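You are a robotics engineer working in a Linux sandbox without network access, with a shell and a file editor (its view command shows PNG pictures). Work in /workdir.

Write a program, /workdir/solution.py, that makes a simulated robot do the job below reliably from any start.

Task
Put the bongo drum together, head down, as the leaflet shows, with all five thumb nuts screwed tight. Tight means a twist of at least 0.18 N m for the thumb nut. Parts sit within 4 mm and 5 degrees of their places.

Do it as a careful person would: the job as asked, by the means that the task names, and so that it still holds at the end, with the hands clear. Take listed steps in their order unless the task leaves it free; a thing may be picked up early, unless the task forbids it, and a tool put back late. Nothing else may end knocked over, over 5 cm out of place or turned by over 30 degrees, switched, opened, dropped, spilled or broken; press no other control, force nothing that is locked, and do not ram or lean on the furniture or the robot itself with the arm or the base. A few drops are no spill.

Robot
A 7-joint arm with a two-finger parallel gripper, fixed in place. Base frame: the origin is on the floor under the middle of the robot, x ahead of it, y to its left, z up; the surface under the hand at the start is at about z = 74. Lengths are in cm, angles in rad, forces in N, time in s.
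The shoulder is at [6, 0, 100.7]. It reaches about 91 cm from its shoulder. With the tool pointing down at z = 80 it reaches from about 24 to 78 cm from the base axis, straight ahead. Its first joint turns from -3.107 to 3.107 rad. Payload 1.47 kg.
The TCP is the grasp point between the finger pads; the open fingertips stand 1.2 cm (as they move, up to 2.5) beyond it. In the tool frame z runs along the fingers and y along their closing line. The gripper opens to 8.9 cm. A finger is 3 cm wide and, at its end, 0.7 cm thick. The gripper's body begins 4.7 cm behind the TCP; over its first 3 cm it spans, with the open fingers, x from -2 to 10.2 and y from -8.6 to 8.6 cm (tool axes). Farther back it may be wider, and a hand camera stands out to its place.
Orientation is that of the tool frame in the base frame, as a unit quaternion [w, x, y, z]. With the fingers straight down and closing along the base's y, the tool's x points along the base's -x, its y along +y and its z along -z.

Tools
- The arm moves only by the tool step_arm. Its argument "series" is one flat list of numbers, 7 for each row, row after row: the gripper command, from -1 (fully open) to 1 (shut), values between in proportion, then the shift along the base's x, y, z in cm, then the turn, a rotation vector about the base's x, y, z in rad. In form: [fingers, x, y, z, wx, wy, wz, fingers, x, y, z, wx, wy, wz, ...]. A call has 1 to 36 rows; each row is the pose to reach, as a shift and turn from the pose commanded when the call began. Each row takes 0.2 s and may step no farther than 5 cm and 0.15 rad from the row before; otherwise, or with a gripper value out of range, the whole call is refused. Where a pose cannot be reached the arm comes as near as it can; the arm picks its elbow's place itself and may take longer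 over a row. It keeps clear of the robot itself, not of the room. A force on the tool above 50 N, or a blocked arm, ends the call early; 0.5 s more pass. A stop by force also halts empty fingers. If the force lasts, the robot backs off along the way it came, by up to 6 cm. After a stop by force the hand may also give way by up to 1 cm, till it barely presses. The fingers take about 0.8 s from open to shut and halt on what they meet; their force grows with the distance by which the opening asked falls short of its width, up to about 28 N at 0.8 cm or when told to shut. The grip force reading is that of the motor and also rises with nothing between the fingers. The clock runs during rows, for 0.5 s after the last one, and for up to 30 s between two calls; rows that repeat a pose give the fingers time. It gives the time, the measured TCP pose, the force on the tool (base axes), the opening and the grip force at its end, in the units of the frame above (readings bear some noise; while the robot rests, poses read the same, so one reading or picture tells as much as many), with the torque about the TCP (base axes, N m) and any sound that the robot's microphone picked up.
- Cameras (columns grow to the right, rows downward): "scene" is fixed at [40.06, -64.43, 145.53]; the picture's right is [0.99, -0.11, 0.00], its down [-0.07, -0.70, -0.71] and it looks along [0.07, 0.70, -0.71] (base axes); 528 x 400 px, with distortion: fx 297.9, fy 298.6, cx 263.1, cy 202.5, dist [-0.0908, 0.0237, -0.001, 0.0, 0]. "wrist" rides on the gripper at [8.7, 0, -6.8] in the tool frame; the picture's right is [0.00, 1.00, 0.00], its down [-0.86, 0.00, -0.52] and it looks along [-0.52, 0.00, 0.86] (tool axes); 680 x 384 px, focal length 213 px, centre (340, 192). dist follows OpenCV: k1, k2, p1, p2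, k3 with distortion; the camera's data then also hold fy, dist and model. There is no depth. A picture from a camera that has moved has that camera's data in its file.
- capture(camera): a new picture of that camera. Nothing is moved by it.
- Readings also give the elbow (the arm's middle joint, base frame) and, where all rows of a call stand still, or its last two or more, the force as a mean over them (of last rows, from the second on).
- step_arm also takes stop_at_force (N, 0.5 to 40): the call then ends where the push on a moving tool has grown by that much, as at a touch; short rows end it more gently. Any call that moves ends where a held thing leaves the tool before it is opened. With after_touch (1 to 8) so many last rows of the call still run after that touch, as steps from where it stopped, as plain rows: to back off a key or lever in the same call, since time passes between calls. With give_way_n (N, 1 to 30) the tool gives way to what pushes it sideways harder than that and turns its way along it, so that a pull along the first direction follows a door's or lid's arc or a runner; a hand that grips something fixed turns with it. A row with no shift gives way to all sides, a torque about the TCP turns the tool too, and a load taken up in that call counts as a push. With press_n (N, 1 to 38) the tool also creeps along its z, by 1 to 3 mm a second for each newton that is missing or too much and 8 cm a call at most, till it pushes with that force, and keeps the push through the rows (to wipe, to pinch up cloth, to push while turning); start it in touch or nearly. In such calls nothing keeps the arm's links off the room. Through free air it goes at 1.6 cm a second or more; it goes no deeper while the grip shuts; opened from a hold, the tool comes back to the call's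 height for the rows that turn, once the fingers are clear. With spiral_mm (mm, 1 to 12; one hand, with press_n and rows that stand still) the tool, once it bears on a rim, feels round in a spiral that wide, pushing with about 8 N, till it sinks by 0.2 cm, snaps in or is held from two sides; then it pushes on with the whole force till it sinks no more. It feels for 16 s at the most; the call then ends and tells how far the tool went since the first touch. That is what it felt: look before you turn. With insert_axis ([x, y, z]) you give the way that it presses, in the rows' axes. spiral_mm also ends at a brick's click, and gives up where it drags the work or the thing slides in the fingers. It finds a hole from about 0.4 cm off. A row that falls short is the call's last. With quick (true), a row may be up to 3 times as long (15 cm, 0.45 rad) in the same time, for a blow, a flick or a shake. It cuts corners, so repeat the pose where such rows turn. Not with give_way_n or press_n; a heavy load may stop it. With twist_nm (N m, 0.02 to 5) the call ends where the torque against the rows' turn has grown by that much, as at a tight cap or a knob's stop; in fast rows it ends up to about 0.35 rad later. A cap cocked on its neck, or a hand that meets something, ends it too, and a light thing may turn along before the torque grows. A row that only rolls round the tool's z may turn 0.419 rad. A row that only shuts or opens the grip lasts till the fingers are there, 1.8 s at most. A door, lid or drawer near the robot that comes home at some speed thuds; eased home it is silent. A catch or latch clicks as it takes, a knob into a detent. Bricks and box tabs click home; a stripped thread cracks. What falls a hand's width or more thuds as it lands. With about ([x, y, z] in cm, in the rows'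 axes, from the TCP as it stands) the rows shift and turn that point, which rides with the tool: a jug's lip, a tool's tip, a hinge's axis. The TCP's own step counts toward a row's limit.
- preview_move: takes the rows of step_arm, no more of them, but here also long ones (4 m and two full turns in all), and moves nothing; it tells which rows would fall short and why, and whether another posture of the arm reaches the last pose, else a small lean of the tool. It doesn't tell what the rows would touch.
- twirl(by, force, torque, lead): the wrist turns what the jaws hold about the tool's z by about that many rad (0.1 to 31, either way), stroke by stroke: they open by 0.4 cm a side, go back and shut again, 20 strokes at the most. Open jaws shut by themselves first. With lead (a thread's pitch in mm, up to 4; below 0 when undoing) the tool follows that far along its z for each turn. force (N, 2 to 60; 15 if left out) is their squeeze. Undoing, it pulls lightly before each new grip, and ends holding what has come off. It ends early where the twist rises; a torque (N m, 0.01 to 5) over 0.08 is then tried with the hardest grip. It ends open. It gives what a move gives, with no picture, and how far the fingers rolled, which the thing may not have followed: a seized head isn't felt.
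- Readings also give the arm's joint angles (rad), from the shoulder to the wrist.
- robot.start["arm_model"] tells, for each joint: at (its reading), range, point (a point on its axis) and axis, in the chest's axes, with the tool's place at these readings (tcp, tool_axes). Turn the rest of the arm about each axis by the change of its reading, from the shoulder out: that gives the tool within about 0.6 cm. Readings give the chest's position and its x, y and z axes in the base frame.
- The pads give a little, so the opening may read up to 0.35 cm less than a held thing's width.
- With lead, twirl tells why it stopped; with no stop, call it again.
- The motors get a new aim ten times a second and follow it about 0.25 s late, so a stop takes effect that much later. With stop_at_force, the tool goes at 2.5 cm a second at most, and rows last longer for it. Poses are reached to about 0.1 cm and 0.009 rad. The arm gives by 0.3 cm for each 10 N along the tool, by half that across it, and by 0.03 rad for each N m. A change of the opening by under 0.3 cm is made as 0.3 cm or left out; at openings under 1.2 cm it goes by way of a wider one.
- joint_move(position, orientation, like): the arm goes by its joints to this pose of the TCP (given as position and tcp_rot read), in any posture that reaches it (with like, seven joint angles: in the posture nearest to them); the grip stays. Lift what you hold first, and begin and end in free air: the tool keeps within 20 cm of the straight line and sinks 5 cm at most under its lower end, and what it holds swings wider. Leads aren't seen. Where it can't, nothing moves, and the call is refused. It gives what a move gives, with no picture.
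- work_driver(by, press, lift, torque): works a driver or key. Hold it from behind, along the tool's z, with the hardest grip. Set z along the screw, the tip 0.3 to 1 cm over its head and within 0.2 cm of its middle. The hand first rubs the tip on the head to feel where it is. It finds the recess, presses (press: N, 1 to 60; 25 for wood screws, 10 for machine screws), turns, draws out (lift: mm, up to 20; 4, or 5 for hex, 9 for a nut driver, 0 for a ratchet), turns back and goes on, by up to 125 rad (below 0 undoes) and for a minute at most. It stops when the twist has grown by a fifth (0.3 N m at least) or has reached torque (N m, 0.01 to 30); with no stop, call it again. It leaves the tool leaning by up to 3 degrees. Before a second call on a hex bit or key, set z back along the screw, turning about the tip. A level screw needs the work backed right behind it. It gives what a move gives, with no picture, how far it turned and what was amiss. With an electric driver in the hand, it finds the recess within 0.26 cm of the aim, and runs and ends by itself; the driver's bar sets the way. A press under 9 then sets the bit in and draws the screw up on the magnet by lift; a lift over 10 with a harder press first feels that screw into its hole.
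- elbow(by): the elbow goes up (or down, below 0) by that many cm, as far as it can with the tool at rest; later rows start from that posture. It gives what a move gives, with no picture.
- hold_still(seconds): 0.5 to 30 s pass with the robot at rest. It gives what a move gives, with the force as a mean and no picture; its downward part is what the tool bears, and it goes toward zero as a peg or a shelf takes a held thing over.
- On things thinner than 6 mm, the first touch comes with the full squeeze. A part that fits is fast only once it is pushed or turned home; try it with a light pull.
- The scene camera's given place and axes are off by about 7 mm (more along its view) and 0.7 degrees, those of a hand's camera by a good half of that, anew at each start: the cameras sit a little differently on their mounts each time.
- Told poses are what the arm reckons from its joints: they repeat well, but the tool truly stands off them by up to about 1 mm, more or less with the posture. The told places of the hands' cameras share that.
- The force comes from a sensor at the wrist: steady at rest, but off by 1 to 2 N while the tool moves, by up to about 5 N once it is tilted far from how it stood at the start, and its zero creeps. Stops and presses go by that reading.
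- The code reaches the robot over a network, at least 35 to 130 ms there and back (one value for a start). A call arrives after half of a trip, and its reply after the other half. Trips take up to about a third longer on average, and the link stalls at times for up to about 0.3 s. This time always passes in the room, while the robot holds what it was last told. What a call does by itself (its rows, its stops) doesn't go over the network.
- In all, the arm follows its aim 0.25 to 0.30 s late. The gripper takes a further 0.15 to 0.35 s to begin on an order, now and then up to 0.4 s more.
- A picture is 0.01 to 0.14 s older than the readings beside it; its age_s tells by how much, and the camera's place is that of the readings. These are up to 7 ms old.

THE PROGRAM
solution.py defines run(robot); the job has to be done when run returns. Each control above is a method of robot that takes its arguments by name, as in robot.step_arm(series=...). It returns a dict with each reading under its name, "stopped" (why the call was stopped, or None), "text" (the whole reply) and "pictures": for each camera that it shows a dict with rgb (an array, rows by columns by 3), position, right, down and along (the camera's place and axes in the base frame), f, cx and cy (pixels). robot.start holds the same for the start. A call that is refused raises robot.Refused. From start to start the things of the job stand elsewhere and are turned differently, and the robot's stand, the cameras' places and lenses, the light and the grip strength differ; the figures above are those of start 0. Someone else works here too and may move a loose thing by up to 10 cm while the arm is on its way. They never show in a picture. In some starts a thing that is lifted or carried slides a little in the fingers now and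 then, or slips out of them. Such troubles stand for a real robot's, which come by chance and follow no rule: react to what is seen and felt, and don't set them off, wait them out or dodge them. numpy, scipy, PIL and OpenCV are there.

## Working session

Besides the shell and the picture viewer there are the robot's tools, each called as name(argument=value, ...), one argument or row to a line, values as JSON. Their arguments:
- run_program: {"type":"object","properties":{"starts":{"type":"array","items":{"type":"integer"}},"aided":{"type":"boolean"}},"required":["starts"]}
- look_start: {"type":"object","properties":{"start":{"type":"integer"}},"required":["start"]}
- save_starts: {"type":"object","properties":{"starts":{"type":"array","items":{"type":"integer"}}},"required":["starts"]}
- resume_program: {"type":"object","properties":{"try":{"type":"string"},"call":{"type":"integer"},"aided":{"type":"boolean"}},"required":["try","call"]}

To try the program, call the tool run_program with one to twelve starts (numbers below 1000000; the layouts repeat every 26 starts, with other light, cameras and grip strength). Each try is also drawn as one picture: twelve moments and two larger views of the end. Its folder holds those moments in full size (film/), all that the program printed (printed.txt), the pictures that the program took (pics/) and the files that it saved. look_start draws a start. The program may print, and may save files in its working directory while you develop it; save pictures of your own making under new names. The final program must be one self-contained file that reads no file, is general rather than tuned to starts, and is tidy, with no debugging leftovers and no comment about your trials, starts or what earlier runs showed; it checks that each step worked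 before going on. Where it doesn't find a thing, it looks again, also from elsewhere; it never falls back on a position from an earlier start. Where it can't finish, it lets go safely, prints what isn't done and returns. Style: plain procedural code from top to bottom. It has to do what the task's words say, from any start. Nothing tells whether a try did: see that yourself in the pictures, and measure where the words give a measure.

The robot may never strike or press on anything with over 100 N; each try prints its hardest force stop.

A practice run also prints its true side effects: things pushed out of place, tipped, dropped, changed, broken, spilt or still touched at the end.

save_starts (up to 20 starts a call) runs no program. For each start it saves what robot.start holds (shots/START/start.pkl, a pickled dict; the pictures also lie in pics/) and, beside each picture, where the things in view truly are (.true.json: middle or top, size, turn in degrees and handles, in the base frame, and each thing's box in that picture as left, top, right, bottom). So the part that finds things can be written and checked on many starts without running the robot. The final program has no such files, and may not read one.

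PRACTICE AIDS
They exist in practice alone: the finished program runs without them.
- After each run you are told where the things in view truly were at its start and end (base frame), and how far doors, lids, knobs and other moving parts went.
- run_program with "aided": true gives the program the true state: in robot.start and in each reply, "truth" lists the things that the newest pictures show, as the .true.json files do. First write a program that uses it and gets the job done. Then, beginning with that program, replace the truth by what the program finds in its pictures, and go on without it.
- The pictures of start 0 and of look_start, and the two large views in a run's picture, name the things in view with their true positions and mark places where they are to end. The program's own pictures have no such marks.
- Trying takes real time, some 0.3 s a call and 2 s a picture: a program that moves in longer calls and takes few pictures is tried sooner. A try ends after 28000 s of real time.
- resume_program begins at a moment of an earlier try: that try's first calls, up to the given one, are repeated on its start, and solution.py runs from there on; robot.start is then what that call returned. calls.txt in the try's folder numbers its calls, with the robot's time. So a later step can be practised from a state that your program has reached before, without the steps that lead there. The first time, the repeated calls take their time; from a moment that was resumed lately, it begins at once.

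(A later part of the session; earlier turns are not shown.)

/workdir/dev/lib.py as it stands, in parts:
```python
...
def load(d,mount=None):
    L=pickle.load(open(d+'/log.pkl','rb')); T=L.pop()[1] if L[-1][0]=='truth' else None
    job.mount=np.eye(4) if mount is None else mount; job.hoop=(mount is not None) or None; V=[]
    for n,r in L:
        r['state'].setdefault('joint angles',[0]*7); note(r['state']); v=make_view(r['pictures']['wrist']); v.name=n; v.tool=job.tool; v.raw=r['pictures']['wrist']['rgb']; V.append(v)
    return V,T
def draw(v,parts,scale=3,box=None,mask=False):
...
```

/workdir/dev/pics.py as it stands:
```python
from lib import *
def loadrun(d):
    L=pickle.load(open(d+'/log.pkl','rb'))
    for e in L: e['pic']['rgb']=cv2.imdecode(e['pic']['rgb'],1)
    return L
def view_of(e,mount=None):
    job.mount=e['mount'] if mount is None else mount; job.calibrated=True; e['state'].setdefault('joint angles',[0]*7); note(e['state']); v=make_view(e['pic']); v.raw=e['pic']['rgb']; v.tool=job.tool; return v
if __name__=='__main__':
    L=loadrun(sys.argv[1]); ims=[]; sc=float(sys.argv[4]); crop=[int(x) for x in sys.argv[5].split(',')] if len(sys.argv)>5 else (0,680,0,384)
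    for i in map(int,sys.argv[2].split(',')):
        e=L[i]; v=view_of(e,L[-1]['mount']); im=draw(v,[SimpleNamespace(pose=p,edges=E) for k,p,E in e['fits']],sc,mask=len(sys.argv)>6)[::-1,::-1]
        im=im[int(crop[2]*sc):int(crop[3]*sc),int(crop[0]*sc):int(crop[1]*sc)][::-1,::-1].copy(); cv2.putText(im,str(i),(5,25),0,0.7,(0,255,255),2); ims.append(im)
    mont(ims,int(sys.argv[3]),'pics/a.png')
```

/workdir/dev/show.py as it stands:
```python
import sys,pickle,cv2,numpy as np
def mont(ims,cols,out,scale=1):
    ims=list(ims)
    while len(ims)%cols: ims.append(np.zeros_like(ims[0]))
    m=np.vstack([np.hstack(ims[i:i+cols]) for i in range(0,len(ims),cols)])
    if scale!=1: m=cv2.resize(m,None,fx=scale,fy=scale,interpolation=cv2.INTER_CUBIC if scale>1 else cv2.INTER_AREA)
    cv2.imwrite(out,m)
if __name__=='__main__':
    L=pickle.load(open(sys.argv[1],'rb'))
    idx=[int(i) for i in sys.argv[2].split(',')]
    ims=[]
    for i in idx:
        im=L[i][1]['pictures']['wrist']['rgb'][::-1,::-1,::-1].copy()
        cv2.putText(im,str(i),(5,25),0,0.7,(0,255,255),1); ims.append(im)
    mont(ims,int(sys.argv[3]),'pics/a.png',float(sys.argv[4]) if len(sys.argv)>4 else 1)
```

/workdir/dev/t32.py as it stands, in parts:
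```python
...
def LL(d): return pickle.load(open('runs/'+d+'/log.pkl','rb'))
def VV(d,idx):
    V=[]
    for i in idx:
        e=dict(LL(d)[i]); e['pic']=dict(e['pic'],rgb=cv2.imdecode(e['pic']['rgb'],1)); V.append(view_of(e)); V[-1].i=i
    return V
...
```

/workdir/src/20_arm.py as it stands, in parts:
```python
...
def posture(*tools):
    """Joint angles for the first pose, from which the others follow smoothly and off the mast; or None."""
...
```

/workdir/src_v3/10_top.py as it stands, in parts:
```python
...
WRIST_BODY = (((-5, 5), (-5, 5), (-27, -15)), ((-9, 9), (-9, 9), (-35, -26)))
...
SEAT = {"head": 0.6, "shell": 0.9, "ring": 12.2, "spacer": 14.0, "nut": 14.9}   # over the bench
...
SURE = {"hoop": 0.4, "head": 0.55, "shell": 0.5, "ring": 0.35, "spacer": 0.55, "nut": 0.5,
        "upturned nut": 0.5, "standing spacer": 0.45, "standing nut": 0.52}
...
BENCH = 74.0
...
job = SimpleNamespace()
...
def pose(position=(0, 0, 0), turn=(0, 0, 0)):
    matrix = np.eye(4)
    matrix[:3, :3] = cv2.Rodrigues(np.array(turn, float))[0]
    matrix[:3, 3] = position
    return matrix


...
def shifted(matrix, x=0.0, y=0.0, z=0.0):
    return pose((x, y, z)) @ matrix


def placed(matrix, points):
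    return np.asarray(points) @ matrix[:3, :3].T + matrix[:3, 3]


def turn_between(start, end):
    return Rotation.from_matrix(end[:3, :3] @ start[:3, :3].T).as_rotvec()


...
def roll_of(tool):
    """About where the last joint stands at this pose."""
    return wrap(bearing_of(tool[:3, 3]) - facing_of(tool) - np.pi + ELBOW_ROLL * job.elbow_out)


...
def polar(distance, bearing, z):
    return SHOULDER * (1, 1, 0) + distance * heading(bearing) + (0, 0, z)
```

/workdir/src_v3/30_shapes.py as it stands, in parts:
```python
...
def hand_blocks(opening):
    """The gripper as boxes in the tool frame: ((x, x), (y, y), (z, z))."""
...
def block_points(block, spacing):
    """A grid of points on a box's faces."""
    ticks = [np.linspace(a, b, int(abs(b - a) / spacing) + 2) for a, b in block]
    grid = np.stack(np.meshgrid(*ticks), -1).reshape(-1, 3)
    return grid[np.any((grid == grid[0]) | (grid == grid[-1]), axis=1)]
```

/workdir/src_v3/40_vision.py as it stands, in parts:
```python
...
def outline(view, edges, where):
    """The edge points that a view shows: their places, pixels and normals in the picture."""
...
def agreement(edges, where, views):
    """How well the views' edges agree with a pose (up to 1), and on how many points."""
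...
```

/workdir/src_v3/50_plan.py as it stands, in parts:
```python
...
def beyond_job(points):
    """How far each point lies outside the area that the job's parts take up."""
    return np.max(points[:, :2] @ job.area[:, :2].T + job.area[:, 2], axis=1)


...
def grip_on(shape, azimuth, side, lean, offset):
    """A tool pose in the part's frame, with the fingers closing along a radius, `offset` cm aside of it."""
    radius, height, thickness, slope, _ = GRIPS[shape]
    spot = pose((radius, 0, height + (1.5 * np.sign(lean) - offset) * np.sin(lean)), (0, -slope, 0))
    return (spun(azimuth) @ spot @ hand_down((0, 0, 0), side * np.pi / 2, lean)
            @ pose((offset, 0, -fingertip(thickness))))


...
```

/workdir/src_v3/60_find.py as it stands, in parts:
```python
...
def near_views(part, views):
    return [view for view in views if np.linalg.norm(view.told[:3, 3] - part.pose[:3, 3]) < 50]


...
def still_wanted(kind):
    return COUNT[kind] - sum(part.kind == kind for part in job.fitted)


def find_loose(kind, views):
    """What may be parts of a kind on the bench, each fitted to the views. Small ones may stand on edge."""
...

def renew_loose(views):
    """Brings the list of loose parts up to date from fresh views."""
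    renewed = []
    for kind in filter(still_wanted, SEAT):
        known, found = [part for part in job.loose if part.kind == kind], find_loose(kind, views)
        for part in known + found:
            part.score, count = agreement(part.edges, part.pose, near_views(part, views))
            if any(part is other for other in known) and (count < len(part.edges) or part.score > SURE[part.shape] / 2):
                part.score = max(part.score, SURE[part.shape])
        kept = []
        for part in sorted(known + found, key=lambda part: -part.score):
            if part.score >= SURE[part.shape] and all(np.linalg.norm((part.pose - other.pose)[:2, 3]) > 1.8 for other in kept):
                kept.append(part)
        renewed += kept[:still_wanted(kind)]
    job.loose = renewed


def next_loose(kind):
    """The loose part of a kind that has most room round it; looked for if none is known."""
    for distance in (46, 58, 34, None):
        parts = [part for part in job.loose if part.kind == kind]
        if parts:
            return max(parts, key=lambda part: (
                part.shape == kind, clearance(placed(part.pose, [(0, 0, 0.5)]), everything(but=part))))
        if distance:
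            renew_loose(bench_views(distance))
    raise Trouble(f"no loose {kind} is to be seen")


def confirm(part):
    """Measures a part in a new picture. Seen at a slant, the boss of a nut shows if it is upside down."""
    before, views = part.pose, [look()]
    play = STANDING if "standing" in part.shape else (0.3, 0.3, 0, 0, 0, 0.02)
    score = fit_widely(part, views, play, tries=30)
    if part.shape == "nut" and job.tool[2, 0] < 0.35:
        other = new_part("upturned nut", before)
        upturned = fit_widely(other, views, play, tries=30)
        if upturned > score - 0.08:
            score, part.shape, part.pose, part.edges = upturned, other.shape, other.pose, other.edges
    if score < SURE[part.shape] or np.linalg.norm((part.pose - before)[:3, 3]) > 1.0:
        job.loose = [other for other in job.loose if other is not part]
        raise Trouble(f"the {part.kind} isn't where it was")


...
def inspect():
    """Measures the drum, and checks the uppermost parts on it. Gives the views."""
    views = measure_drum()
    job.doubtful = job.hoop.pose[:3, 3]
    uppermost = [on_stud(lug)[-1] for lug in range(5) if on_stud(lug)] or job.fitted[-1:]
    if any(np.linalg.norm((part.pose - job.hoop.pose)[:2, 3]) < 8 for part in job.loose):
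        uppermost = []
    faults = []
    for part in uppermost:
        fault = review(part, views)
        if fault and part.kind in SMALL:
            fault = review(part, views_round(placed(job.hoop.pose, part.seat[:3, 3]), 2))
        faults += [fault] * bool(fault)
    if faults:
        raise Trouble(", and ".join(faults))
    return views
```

```bash
cd /workdir && python - <<'E'
import sys; sys.path.insert(0,'dev')
from lib import *
import re
for f in sorted(glob.glob('runs/019_start3/state*.pkl'),key=lambda f:int(re.findall(r'(\d+).pkl',f)[0]))[:12]:
    S=pickle.load(open(f,'rb')); print(f[-12:],[(p.kind[:2],*p.pose[:2,3].round(1).tolist()) for p in S['loose'] if p.kind=='spacer'])
S=pickle.load(open('runs/019_start9/state57.pkl','rb')); print([(p.kind[:2],*p.pose[:2,3].round(1).tolist()) for p in S['loose']])
E
dev/lg 019_start3 62 100 170 | grep -v "cross>travel\|ws_round>cross\|fitW standing\|PIC" | cut -c1-170
```

```text
/state57.pkl [('sp', 2.8, 31.2), ('sp', 20.6, 29.0), ('sp', 39.1, 28.9), ('sp', 44.0, 27.6), ('sp', 58.4, 38.1)]
/state66.pkl [('sp', 2.8, 31.2), ('sp', 20.6, 29.0), ('sp', 39.1, 28.9), ('sp', 44.0, 27.6), ('sp', 58.4, 38.1)]
/state83.pkl [('sp', 2.8, 31.2), ('sp', 20.6, 29.0), ('sp', 39.1, 28.9), ('sp', 44.0, 27.6), ('sp', 23.0, 74.5)]
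state109.pkl [('sp', 2.8, 31.2), ('sp', 20.6, 29.0), ('sp', 39.1, 28.9), ('sp', 44.0, 27.6), ('sp', 23.0, 74.5)]
state136.pkl [('sp', 2.8, 31.2), ('sp', 20.6, 29.0), ('sp', 39.1, 28.9), ('sp', 44.0, 27.6), ('sp', 23.0, 74.5)]
state161.pkl [('sp', 2.8, 31.2), ('sp', 20.6, 29.0), ('sp', 39.1, 28.9), ('sp', 44.0, 27.6), ('sp', 23.0, 74.5)]
state193.pkl [('sp', 20.6, 29.0), ('sp', 39.1, 28.9), ('sp', 44.0, 27.6), ('sp', 23.0, 74.5)]
state226.pkl [('sp', 39.1, 28.9), ('sp', 44.0, 27.6), ('sp', 23.0, 74.5)]
state252.pkl [('sp', 44.0, 27.6), ('sp', 23.0, 74.5)]
state283.pkl [('sp', 23.0, 74.5)]
state301.pkl []
state357.pkl []
[('he', -2.1, 45.9), ('sh', -7.6, 70.6), ('ri', 61.8, 57.9), ('sp', 42.8, 48.8), ('sp', 38.6, 33.7), ('sp', 58.0, 41.7), ('sp', 31.0, 30.9), ('sp', 42.7, 60.2), ('nu', 39.2, 38.2), ('nu', 29.9, 37.3), ('nu', 39.1, 55.9), ('nu', 30.9, 67.8)]
 fitW head 1 at [-12.8 40.43 74.] tilt [0. 0.] d [0.05 0.07 -0.] [-0. 0. 0.] agree [0.84 130.]
63 g>fetch>take>close_on>move t 117.2 [-5.13, 43.28, 80.38] F [-0.1, 0.5, -0.2] w 3.01 q [0.62, 0.38, 1.15, 2.41, -0.66, 0.52, 0.33] 
64 ke>close_on>feel_down>move <4.0N> t 119.4 [-5.15, 43.21, 77.34] F [0.4, 0.4, 0.4] w 3.01 q [0.77, 0.44, 0.98, 2.4, -0.79, 0.46, 0.42] 
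65 >take>close_on>set_fingers t 120.6 [-5.15, 43.22, 77.34] F [0.1, 0.3, 0.3] w 0.0 q [0.77, 0.44, 0.98, 2.4, -0.79, 0.46, 0.42] 
66 >take>close_on>set_fingers t 122.0 [-5.15, 43.22, 77.34] F [0.1, 0.5, 0.5] w 3.01 q [0.77, 0.44, 0.98, 2.4, -0.79, 0.46, 0.42] 
TROUBLE the fingers missed the head part>bring>fetch>take>close_on
===== ('recover',) after call 66 real 372
67 recover>set_fingers t 122.8 [-5.15, 43.22, 77.34] F [0.1, 0.5, 0.1] w 3.01 q [0.77, 0.44, 0.98, 2.4, -0.79, 0.46, 0.42] 
68 over>views_round>rise>move t 124.0 [-5.14, 43.2, 81.35] F [0.2, 0.6, 0.2] w 3.01 q [0.58, 0.35, 1.2, 2.42, -0.61, 0.53, 0.29] 
69 iews_round>rise>go_up>move t 125.7 [-5.12, 43.18, 95.97] F [0.0, 0.7, 0.0] w 3.01 q [-0.09, 0.42, 2.01, 2.26, -0.46, 0.97, 0.2] 
 fitW hoop 3 at [13.49 50.71 74.] tilt [-0. -0.] d [0.01 -0.01 -0.] [-0. 0. 0.] agree [0.8 933.]
 fitW head 7 at [-18.16 40.97 74.] tilt [0. 0.] d [0.01 0.04 0.] [-0. 0. 0.] agree [0.9 937.]
 fitW shell 6 at [-18.44 64.88 74.] tilt [0. 0.] d [-0.04 0.05 0.] [-0. 0. -0.] agree [0.82 414.]
 fitW ring 3 at [39.93 46.16 74.] tilt [0. 0.] d [0.02 0.09 -0.] [-0. 0. 0.5] agree [0.83 942.]
 fitW spacer 7 at [2.84 31.25 74.] tilt [0. 0.] d [-0.02 -0.01 -0.] [-0. 0. -0.] agree [0.95 350.]
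 fitW spacer 6 at [20.59 28.96 74.] tilt [0. 0.] d [-0.03 0.01 0.] [-0. 0. 0.] agree [0.94 313.]
 fitW spacer 1 at [58.35 38.13 74.] tilt [0. 0.] d [0. 0. 0.] [0. 0. 0.] agree [0. 0.]
 fitW nut 7 at [8.6 31.19 74.] tilt [-0. -0.] d [-0.03 0.05 -0.] [0. -0. -0.] agree [0.92 256.]
 fitW nut 4 at [29.12 31.93 74.] tilt [-0. -0.] d [-0.01 0. 0.] [0. -0. 0.] agree [0.88 80.]
 fitW nut 4 at [30. 24.08 74.] tilt [-0. 0.] d [-0.07 0.02 0.] [-0. -0. 0.] agree [0.89 80.]
 fitW nut 1 at [56.35 50.82 74.] tilt [0. 0.] d [0. 0. 0.] [0. 0. 0.] agree [0. 0.]
===== ('fit_big_part', 'head') after call 83 real 475
84 >take>close_on>set_fingers t 177.0 [13.48, 50.71, 96.02] F [0.0, 0.6, 0.3] w 3.01 q [0.3, 0.42, 1.29, 1.86, -0.43, 1.19, 1.95] 
85 joint close_on>cross>move_joints t 179.7 [-10.52, 43.76, 96.7] F [-0.2, 0.8, 0.5] w 3.01 q [0.21, 0.44, 1.85, 2.17, -0.52, 1.02, 0.35] 
 fitW head 1 at [-18.13 40.96 74.] tilt [0. 0.] d [0.03 -0.01 -0.] [-0. 0. 0.] agree [0.88 157.]
87 >take>close_on>travel>move <8N> t 186.9 [-10.44, 43.76, 81.25] F [0.3, 0.7, 0.4] w 3.01 q [0.75, 0.45, 1.16, 2.33, -0.74, 0.6, 0.49] 
 fitW head 1 at [-18.13 41.01 74.] tilt [0. 0.] d [-0. 0.06 0.] [-0. 0. -0.] agree [0.86 130.]
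89 g>fetch>take>close_on>move t 188.1 [-10.43, 43.79, 80.4] F [0.5, 0.8, 0.4] w 3.01 q [0.78, 0.47, 1.12, 2.33, -0.76, 0.58, 0.51] 
90 ke>close_on>feel_down>move <4.0N> t 190.4 [-10.46, 43.84, 77.41] F [0.3, 0.5, 0.0] w 3.01 q [0.91, 0.52, 0.98, 2.32, -0.88, 0.53, 0.6] 
91 >take>close_on>set_fingers t 191.6 [-10.46, 43.84, 77.41] F [0.6, 0.4, 0.5] w 0.7 q [0.91, 0.52, 0.98, 2.32, -0.88, 0.53, 0.6] 
92 part>bring>fetch>take>move t 193.0 [-10.44, 43.83, 81.39] F [0.4, 0.8, -0.8] w 0.7 q [0.77, 0.43, 1.15, 2.33, -0.73, 0.6, 0.5] 
 fitW head 1 at [-18.04 41. 78.] tilt [-0.2 -0.1] d [0.08 -0.01 0.02] [0.1 -0.2 0.2] agree [0.85 126.] hold [-0.24 -8.13 3.32]
94 art>bring>carry>go_up>move t 196.2 [-10.47, 43.85, 96.77] F [0.1, 0.4, -0.4] w 0.7 q [0.18, 0.4, 1.87, 2.17, -0.49, 1.0, 0.34] 
95 joint ng>carry>cross>move_joints t 198.4 [15.77, 42.89, 96.67] F [0.3, 0.6, -0.8] w 0.7 q [-0.39, 0.45, 1.94, 2.18, -0.6, 1.17, 1.52] 
 fitW head 1 at [13.54 50.61 93.19] tilt [0.2 0.3] d [0.01 -0.07 -0.09] [-0. 0.1 0.1] agree [0.81 125.] hold [-0.27 -8.06 3.41]
 fitW hoop 1 at [13.49 50.71 74.] tilt [-0. -0.] d [0. -0. 0.] [0. 0. -0.] agree [0.74 101.]
97 ig_part>bring>line_up>move t 200.4 [15.63, 42.98, 95.13] F [0.5, 0.5, -0.5] w 0.7 q [-0.38, 0.43, 1.91, 2.22, -0.62, 1.11, 1.54] 
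98 it_big_part>feel_down>move <4.0N> t 207.0 [15.72, 42.93, 80.98] F [0.4, 0.1, -0.6] w 0.64 q [0.18, 0.41, 1.22, 2.36, -0.81, 0.73, 1.68] 
 fitW head 1 at [13.52 50.65 77.39] tilt [0.5 1.] d [0.02 -0.03 -0.16] [-1. 0.5 -0.1] agree [0.89 126.] hold [-0.28 -8.03 3.57]
 fitW hoop 1 at [13.49 50.7 74.] tilt [-0. -0.] d [-0. -0.01 -0.] [0. 0. 0.] agree [0.62 40.]
100 fit_big_part>line_up>move t 209.1 [15.64, 42.92, 80.5] F [0.2, 0.7, -0.7] w 0.64 q [0.19, 0.4, 1.19, 2.37, -0.84, 0.7, 1.71] 
```

```bash
cd /workdir && cat > dev/t43.py <<'E'
from t32 import *
d='019_start3'; S=pickle.load(open(f'runs/{d}/state83.pkl','rb')); job.__dict__.update(S); p=[p for p in S['loose'] if p.kind=='spacer'][-1]; print(p.shape,p.score,p.pose[:3,3],beyond_job(p.pose[None,:3,3]))
idx=[i for i,e in enumerate(LL(d)) if 66<e['n']<=83]; V=VV(d,idx); ims=[]
for v in V:
    print(v.i,agreement(p.edges,p.pose,[v]),np.linalg.norm(v.told[:3,3]-p.pose[:3,3]))
    if len(outline(v,p.edges,p.pose)[1]): ims.append(draw(v,[p],4,(360,360)))
mont(ims,4,'pics/a.png')
E
python dev/t43.py; grep -n "23.0[0-9]* *74.[45]\|22.9[0-9]* *74.[45]" runs/019_start3/out.txt | head
```

```text
standing spacer 0.6058119074824265 [23.022 74.468 74.   ] [7.531]
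27 (0.0, 0) 51.741874786254115
28 (0.0, 0) 53.18419023426732
29 (0.0, 0) 63.49245335278835
30 (np.float64(0.23612070708867894), 74) 62.33503399187162
31 (0.0, 0) 44.43629274575418
32 (0.0, 0) 34.86191054300094
33 (np.float64(0.6079859490263789), 38) 38.57979163012079
118:      fitW standing spacer  3 at [23.02 74.47 74.  ] tilt [-0.  0.] d [-0.1   0.47 -0.  ] [-0.  -0.  -4.1] agree [ 0.61 38.  ]
119:      fitW standing spacer  3 at [23.07 74.47 74.  ] tilt [-0. -0.] d [-0.05  0.47  0.  ] [ 0.  -0.   9.5] agree [ 0.57 38.  ]
```

View /workdir/pics/a.png

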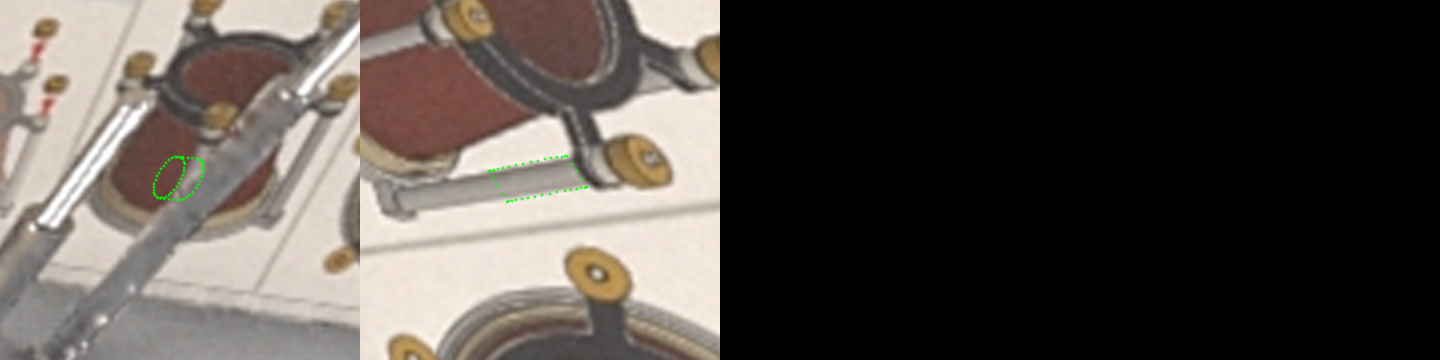

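```bash
cd /workdir && python - <<'E'
p='src/60_find.py'; s=open(p).read()
old=s[s.index('def renew_loose'):s.index('def next_loose')]
new='''def trust_in(part, views):
    """A part's agreement with the views near it; 0 unless two of them show it."""
    near = near_views(part, views)
    showing = sum(agreement(part.edges, part.pose, [view])[0] > 0.8 * SURE[part.shape] for view in near)
    return agreement(part.edges, part.pose, near)[0] * (showing > 1)


def renew_loose(views):
    """Brings the list of loose parts up to date. One that is out of view gives way only to a clear find."""
    renewed = []
    for kind in filter(still_wanted, SEAT):
        ranking = [(trust_in(part, views), part) for part in find_loose(kind, views)]
        for part in (part for part in job.loose if part.kind == kind):
            score, count = agreement(part.edges, part.pose, near_views(part, views))
            if count < len(part.edges):
                ranking.append((0.75, part))
            elif score > SURE[part.shape] / 2:
                ranking.append((max(score, SURE[part.shape]), part))
        kept = []
        for score, part in sorted(ranking, key=lambda entry: -entry[0]):
            if score >= SURE[part.shape] and all(apart(part.pose, other.pose) > 1.8 for other in kept):
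                kept.append(part)
        renewed += kept[:still_wanted(kind)]
    job.loose = renewed


'''
s=s.replace(old,new)
s=s.replace("np.linalg.norm((part.pose - before)[:3, 3]) > 1.0","apart(part.pose, before) > 1.0")
s=s.replace("np.linalg.norm((part.pose - job.hoop.pose)[:2, 3]) < 8","apart(part.pose, job.hoop.pose) < 8")
open(p,'w').write(s)
p='src/10_top.py'; s=open(p).read()
s=s.replace('''def turn_between(start, end):''','''def apart(one, other):
    """How far two poses lie apart, seen from above."""
    return np.linalg.norm((one - other)[:2, 3])


def turn_between(start, end):''')
open(p,'w').write(s)
E
cat > dev/t44.py <<'E'
# replay of renew_loose in all recover events
from t32 import *
import re
from multiprocessing import Pool
def one(d):
    tags=re.findall(r"===== \('(\w+)'.* after call (\d+)",open(f'runs/{d}/out.txt').read()); out=[]
    for (t,n),(t2,n2) in list(zip(tags,tags[1:]))[:40]:
        n,n2=int(n),int(n2)
        if t!='recover' or n==n2 or len(out)>3: continue
        S=pickle.load(open(f'runs/{d}/state{n}.pkl','rb')); S2=pickle.load(open(f'runs/{d}/state{n2}.pkl','rb'))
        if S['held']: continue
        job.__dict__.update(S2); job.loose=S['loose']; job.held=None
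        idx=[i for i,e in enumerate(LL(d)) if n<e['n']<=n2]; V=VV(d,idx); renew_loose(V)
        T=[t for i in idx for t in LL(d)[i]['truth'] or []]
        f=lambda A,B:[(p.shape,*p.pose[:2,3].round(1).tolist()) for p in A if not any(p.shape==o.shape and apart(p.pose,o.pose)<1 for o in B)]
        out.append(f'{d} {n} views {len(V)} new-only {f(job.loose,S2["loose"])} old-only {f(S2["loose"],job.loose)} found {f(job.loose,S["loose"])}')
    return out
if __name__=='__main__':
    with Pool(2) as p:
        for o in p.imap(one,[d[5:] for d in sys.argv[1:]]): print(*o,sep='\n',end='\n'*bool(o))
E
time python dev/t44.py runs/019_* runs/018_*
```

```text
019_start0 131 views 7 new-only [] old-only [] found [('spacer', 42.5, 14.8)]
019_start0 309 views 7 new-only [] old-only [] found []
019_start0 548 views 7 new-only [] old-only [] found []
019_start0 663 views 7 new-only [] old-only [] found []
019_start24 377 views 7 new-only [] old-only [] found [('standing spacer', -15.9, 36.0)]
019_start24 529 views 7 new-only [] old-only [] found [('nut', 57.3, 43.4)]
019_start3 66 views 7 new-only [('spacer', 58.4, 38.1)] old-only [('standing spacer', 23.0, 74.5)] found [('head', -18.2, 41.0)]
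019_start3 283 views 7 new-only [] old-only [] found []
019_start4 77 views 7 new-only [('nut', 30.0, -43.7)] old-only [('standing nut', 30.7, -43.0)] found [('shell', 58.5, 22.9), ('standing nut', 34.3, -29.9)]
019_start4 131 views 7 new-only [] old-only [] found [('ring', 45.5, -35.7), ('nut', 30.0, -43.7), ('nut', 34.1, -30.3)]
019_start4 421 views 7 new-only [] old-only [] found [('nut', 27.1, -12.1)]
019_start5 67 views 7 new-only [] old-only [] found [('head', -10.5, 34.4)]
019_start8 138 views 7 new-only [] old-only [] found [('ring', 39.9, 62.7)]
019_start8 165 views 7 new-only [] old-only [] found [('ring', 39.0, 62.8)]
019_start9 173 views 7 new-only [] old-only [] found [('spacer', 60.5, 69.5), ('standing nut', 69.4, 41.5)]
019_start9 251 views 7 new-only [] old-only [] found [('nut', 70.3, 41.2)]
019_start9 268 views 7 new-only [] old-only [] found []
019_start9 285 views 7 new-only [] old-only [] found []multiprocessing.pool.RemoteTraceback: 
"""
Traceback (most recent call last):
  File "/workdir/dev/t44.py", line 13, in one
    idx=[i for i,e in enumerate(LL(d)) if n<e['n']<=n2]; V=VV(d,idx); renew_loose(V)
                                                                      ~~~~~~~~~~~^^^
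  File "<string>", line 948, in renew_loose
KeyError: 'fake spacer'
"""

The above exception was the direct cause of the following exception:

Traceback (most recent call last):
  File "/workdir/dev/t44.py", line 20, in <module>
    for o in p.imap(one,[d[5:] for d in sys.argv[1:]]): print(*o,sep='\n',end='\n'*bool(o))
             ~~~~~~^^^^^^^^^^^^^^^^^^^^^^^^^^^^^^^^^^^
KeyError: 'fake spacer'

real	2m40.988s
user	5m7.919s
sys	0m1.924s
```

```bash
cd /workdir && cat > dev/t45.py <<'E'
from t32 import *
for d,n,n2,xy in (('019_start4',77,None,(34.2,-30)),('019_start4',77,None,(30.3,-43.3)),('019_start9',173,188,(70,41.3))):
    import re
    tags=[int(x) for x in re.findall(r"===== .* after call (\d+)",open(f'runs/{d}/out.txt').read())]; n2=min(t for t in tags if t>n)
    S=pickle.load(open(f'runs/{d}/state{n}.pkl','rb')); S2=pickle.load(open(f'runs/{d}/state{n2}.pkl','rb'))
    job.__dict__.update(S2); job.loose=S['loose']; job.held=None
    idx=[i for i,e in enumerate(LL(d)) if n<e['n']<=n2]; V=VV(d,idx)
    for tag,P in (('known',job.loose),('found',find_loose('nut',V))):
      for p in P:
        if np.linalg.norm(p.pose[:2,3]-xy)<2: print(d,tag,p.shape,p.pose[:2,3],round(trust_in(p,V),2),[(round(agreement(p.edges,p.pose,[v])[0],2),round(np.linalg.norm(v.told[:3,3]-p.pose[:3,3]))) for v in V if agreement(p.edges,p.pose,[v])[1]])
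E
python dev/t45.py | sed 's/np.float64//g'; grep -h "fitW standing nut [2-9]" runs/018*/out.txt | awk '{print $4,$6,$7,$8,$(NF-2),$(NF-1),$NF}' | sort | uniq | awk 'NR%6==0' | head -30
```

```text
019_start4 known nut [ 34.116 -30.325] 0.0 [((0.49), 68), ((0.21), 41), ((0.85), 42)]
019_start4 found standing nut [ 34.305 -29.859] 0.66 [((0.32), 68), ((0.52), 41), ((0.71), 41)]
019_start4 known nut [ 30.014 -43.663] 0.0 [((0.79), 50), ((0.74), 53)]
019_start4 found nut [ 30.009 -43.735] 0.0 [((0.82), 50), ((0.77), 53)]
019_start4 found standing nut [ 30.711 -43.016] 0.0 [((0.85), 49), ((0.58), 52)]
019_start9 found nut [70.313 41.23 ] 0.76 [((0.77), 50), ((0.54), 45), ((0.65), 59), ((0.66), 61)]
019_start9 found standing nut [69.396 41.51 ] 0.78 [((0.81), 49), ((0.51), 44), ((0.78), 58), ((0.71), 60)]
```

```bash
cd /workdir && python - <<'E'
p='src/60_find.py'; s=open(p).read()
s=s.replace('''key=lambda entry: -entry[0]):''','''key=lambda entry: 0.15 * ("standing" in entry[1].shape) - entry[0]):''')
open(p,'w').write(s)
E
cat > dev/t46.py <<'E'
from lib import *
job.robot=SimpleNamespace(start=pickle.load(open('shots/0/start.pkl','rb')))
for eo in (False,True):
  job.elbow_out=eo
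  for lean in (0,.4,.6,.7,.8,.9,1.0,1.1,1.2,1.3):
    o=[]
    for az in (np.pi/2,-np.pi/2):
      best=0
      for r in np.arange(66,96,0.5):
        P=pose(polar(r,0.9,BENCH),(0,0,0.9)); g=P@grip_on('spacer',az,1,lean,np.clip(lean/.4,-1.5,1.5))
        if abs(roll_of(g))<2.65 and posture(shifted(g,z=4),g) is not None: best=r; q=posture(g); low=min(placed(g,block_points(b,1))[:,2].min() for b in hand_blocks(3.8)[:3]+list(WRIST_BODY))
      if best: o.append((best,q.round(2).tolist(),round(low-74,1)))
    print(eo,lean,o)
E
python dev/t46.py; python - <<'E'
import pickle
print(pickle.load(open('/workdir/shots/0/start.pkl','rb'))['arm_model'])
E
```

```text
False 0 [(np.float64(71.5), [0.9, 1.2, 0.0, 0.75, -0.0, 1.2, 0.0], np.float64(7.3))]
False 0.4 [(np.float64(81.0), [0.9, 1.33, 0.0, 0.63, -0.0, 0.78, 0.0], np.float64(6.5))]
False 0.6 [(np.float64(84.0), [0.9, 1.34, 0.0, 0.72, -0.0, 0.48, 0.0], np.float64(5.8))]
False 0.7 [(np.float64(85.5), [0.9, 1.37, 0.0, 0.72, -0.0, 0.35, 0.0], np.float64(5.3))]
False 0.8 [(np.float64(87.0), [0.9, 1.45, 0.0, 0.65, -0.0, 0.24, 0.0], np.float64(4.8))]
False 0.9 [(np.float64(87.5), [0.9, 1.45, 0.0, 0.72, -0.0, 0.07, 0.0], np.float64(3.8))]
False 1.0 [(np.float64(88.0), [0.9, 1.49, -0.0, 0.72, -0.0, -0.07, -0.0], np.float64(2.7))]
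False 1.1 [(np.float64(88.0), [0.9, 1.54, 0.0, 0.71, 0.0, -0.21, -0.0], np.float64(1.6))]
False 1.2 []
False 1.3 []
True 0 [(np.float64(71.5), [0.64, 1.31, 0.77, 0.71, -0.77, 1.31, 0.22], np.float64(7.3))]
True 0.4 [(np.float64(81.0), [0.83, 1.34, 0.21, 0.62, -0.25, 0.79, 0.08], np.float64(6.5))]
True 0.6 [(np.float64(84.0), [0.9, 1.34, 0.01, 0.72, -0.01, 0.48, 0.01], np.float64(5.8))]
True 0.7 [(np.float64(85.5), [0.92, 1.37, -0.04, 0.72, 0.07, 0.35, -0.03], np.float64(5.3))]
True 0.8 [(np.float64(87.0), [0.94, 1.45, -0.1, 0.64, 0.19, 0.25, -0.09], np.float64(4.8))]
True 0.9 [(np.float64(87.5), [0.94, 1.45, -0.06, 0.71, 0.19, 0.08, -0.13], np.float64(3.8))]
True 1.0 [(np.float64(88.0), [0.92, 1.5, -0.02, 0.7, 0.17, -0.06, -0.15], np.float64(2.7))]
True 1.1 [(np.float64(88.0), [0.9, 1.54, 0.0, 0.71, 0.01, -0.21, -0.02], np.float64(1.6))]
True 1.2 []
True 1.3 []
{'at': [0.87389, -0.37106, 0.01257, 2.22372, 0.00471, 1.28927, -2.25723], 'range': [[-3.05433, 3.05433], [-2.02458, 2.05949], [-3.05433, 3.05433], [-0.05236, 3.15905], [-3.05433, 3.05433], [-1.65806, 3.10669], [-3.05433, 3.05433]], 'point': [[6.0, 0.0, 0.0], [6.0, 0.0, 0.0], [-0.82, -8.15, 27.31], [2.27, -4.35, 29.21], [24.46, 22.78, 27.13], [24.46, 22.78, 27.13], [29.27, 28.66, 17.42]], 'axis': [[0.0, 0.0, 1.0], [-0.7668, 0.6418, 0.0], [-0.2328, -0.2781, 0.9319], [-0.7743, 0.6328, -0.0046], [0.6088, 0.743, -0.2782], [-0.7735, 0.6338, 0.0], [-0.0001, -0.0002, -1.0]], 'slides': [False, False, False, False, False, False, False], 'tcp': [29.27, 28.66, 2.44], 'tool_axes': [[-1.0, 0.0, 0.0001], [0.0, 1.0, -0.0002], [-0.0001, -0.0002, -1.0]]}
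```

```bash
cd /workdir && sed -i 's/^ANY_LEAN = .*/ANY_LEAN = (0, 0.1, -0.1, 0.2, -0.2, 0.3, -0.3, 0.4, -0.4, 0.5, 0.6, 0.7, 0.8, 0.9, 1.0)/' src/10_top.py && (python dev/t9.py 14 16 18 20 21 22 7 > /tmp/a.txt 2>&1 & python dev/t9.py 23 11 12 15 17 19 24 > /tmp/b.txt 2>&1; wait; cat /tmp/a.txt /tmp/b.txt | grep -v "^The drum" | cut -c1-330)
```

```text
14 calls 368 joint 132 pull 0.0 indirect r59 b46>r59 b46 sp:r79,l0.3,g10.0 9s
16 calls 329 joint 117 pull 0.0 sh:r75,l0.2,g10.0 ri:r79,l0.2,g10.0 7s
18 calls 366 joint 142 pull 0.0 indirect r59 b46>r59 b46 sp:r83,l0.6,g10.0 9s
20 calls 354 joint 130 pull 0.0 indirect r59 b46>r59 b46 sp:r75,l0.2,g10.0 8s
21 calls 346 joint 122 pull 0.0 sp:r21,l0.3,g3.2 sp:r23,l0.2,g2.1 10s
22 calls 352 joint 128 pull 0.0 indirect r59 b46>r59 b46 6s
7 calls 340 joint 127 pull 0.0 indirect r59 b46>r59 b46 nu:r32,l0.2,g0.9 5s
23 calls 322 joint 122 pull 0.0 indirect r59 b46>r59 b46 5s
11 calls 357 joint 120 pull 0.0 sp:r44,l0.1,g1.0 nu:r83,l0.6,g10.0 nu:r70,l-0.0,g0.7 11s
12 calls 324 joint 124 pull 0.0 indirect r59 b46>r59 b46 6s
15 calls 344 joint 120 pull 0.0 sp:r19,l-0.3,g2.8 sp:r21,l0.3,g1.4 nu:r25,l-0.0,g0.8 11s
17 calls 341 joint 117 pull 0.0 sp:r24,l0.2,g2.2 nu:r25,l0.4,g0.8 9s
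19 calls 361 joint 128 pull 4.7 ri:r81,l0.3,g10.0 sp:r45,l0.9,g0.7 nu:r48,l0.2,g0.6 7s
24 calls 333 joint 133 pull 0.0 indirect r59 b46>r59 b46 sp:r38,l-0.0,g0.9 5s
```

```bash
cd /workdir && sed -i 's/^ANY_LEAN = .*/ANY_LEAN = (0, 0.1, -0.1, 0.2, -0.2, 0.3, -0.3, 0.4, -0.4, 0.5, 0.6, 0.7, 0.8)/' src/10_top.py && python dev/t9.py 19 && cat mk.sh && ./mk.sh && python -m pyflakes solution.py | head; df -h /workdir | tail -1; du -sh runs
```

```text
The drum is together, and its nuts are tight.
19 calls 360 joint 127 pull 4.7 ri:r81,l0.3,g10.0 sp:r45,l0.8,g0.7 nu:r48,l0.2,g0.6 8s
#!/bin/bash
# mk.sh -> dev build; mk.sh final -> final build; mk.sh extra.py -> dev build with a _main
cd /workdir
if [ "$1" = final ]; then cat src/*.py > solution.py; else cat src/*.py dev/hook.py $1 > solution.py; fi
python -m py_compile solution.py && rm -rf __pycache__
/dev/vda        252G  5.5G   76G   7% /
4.0G	runs
python3.13: No module named pyflakes
```

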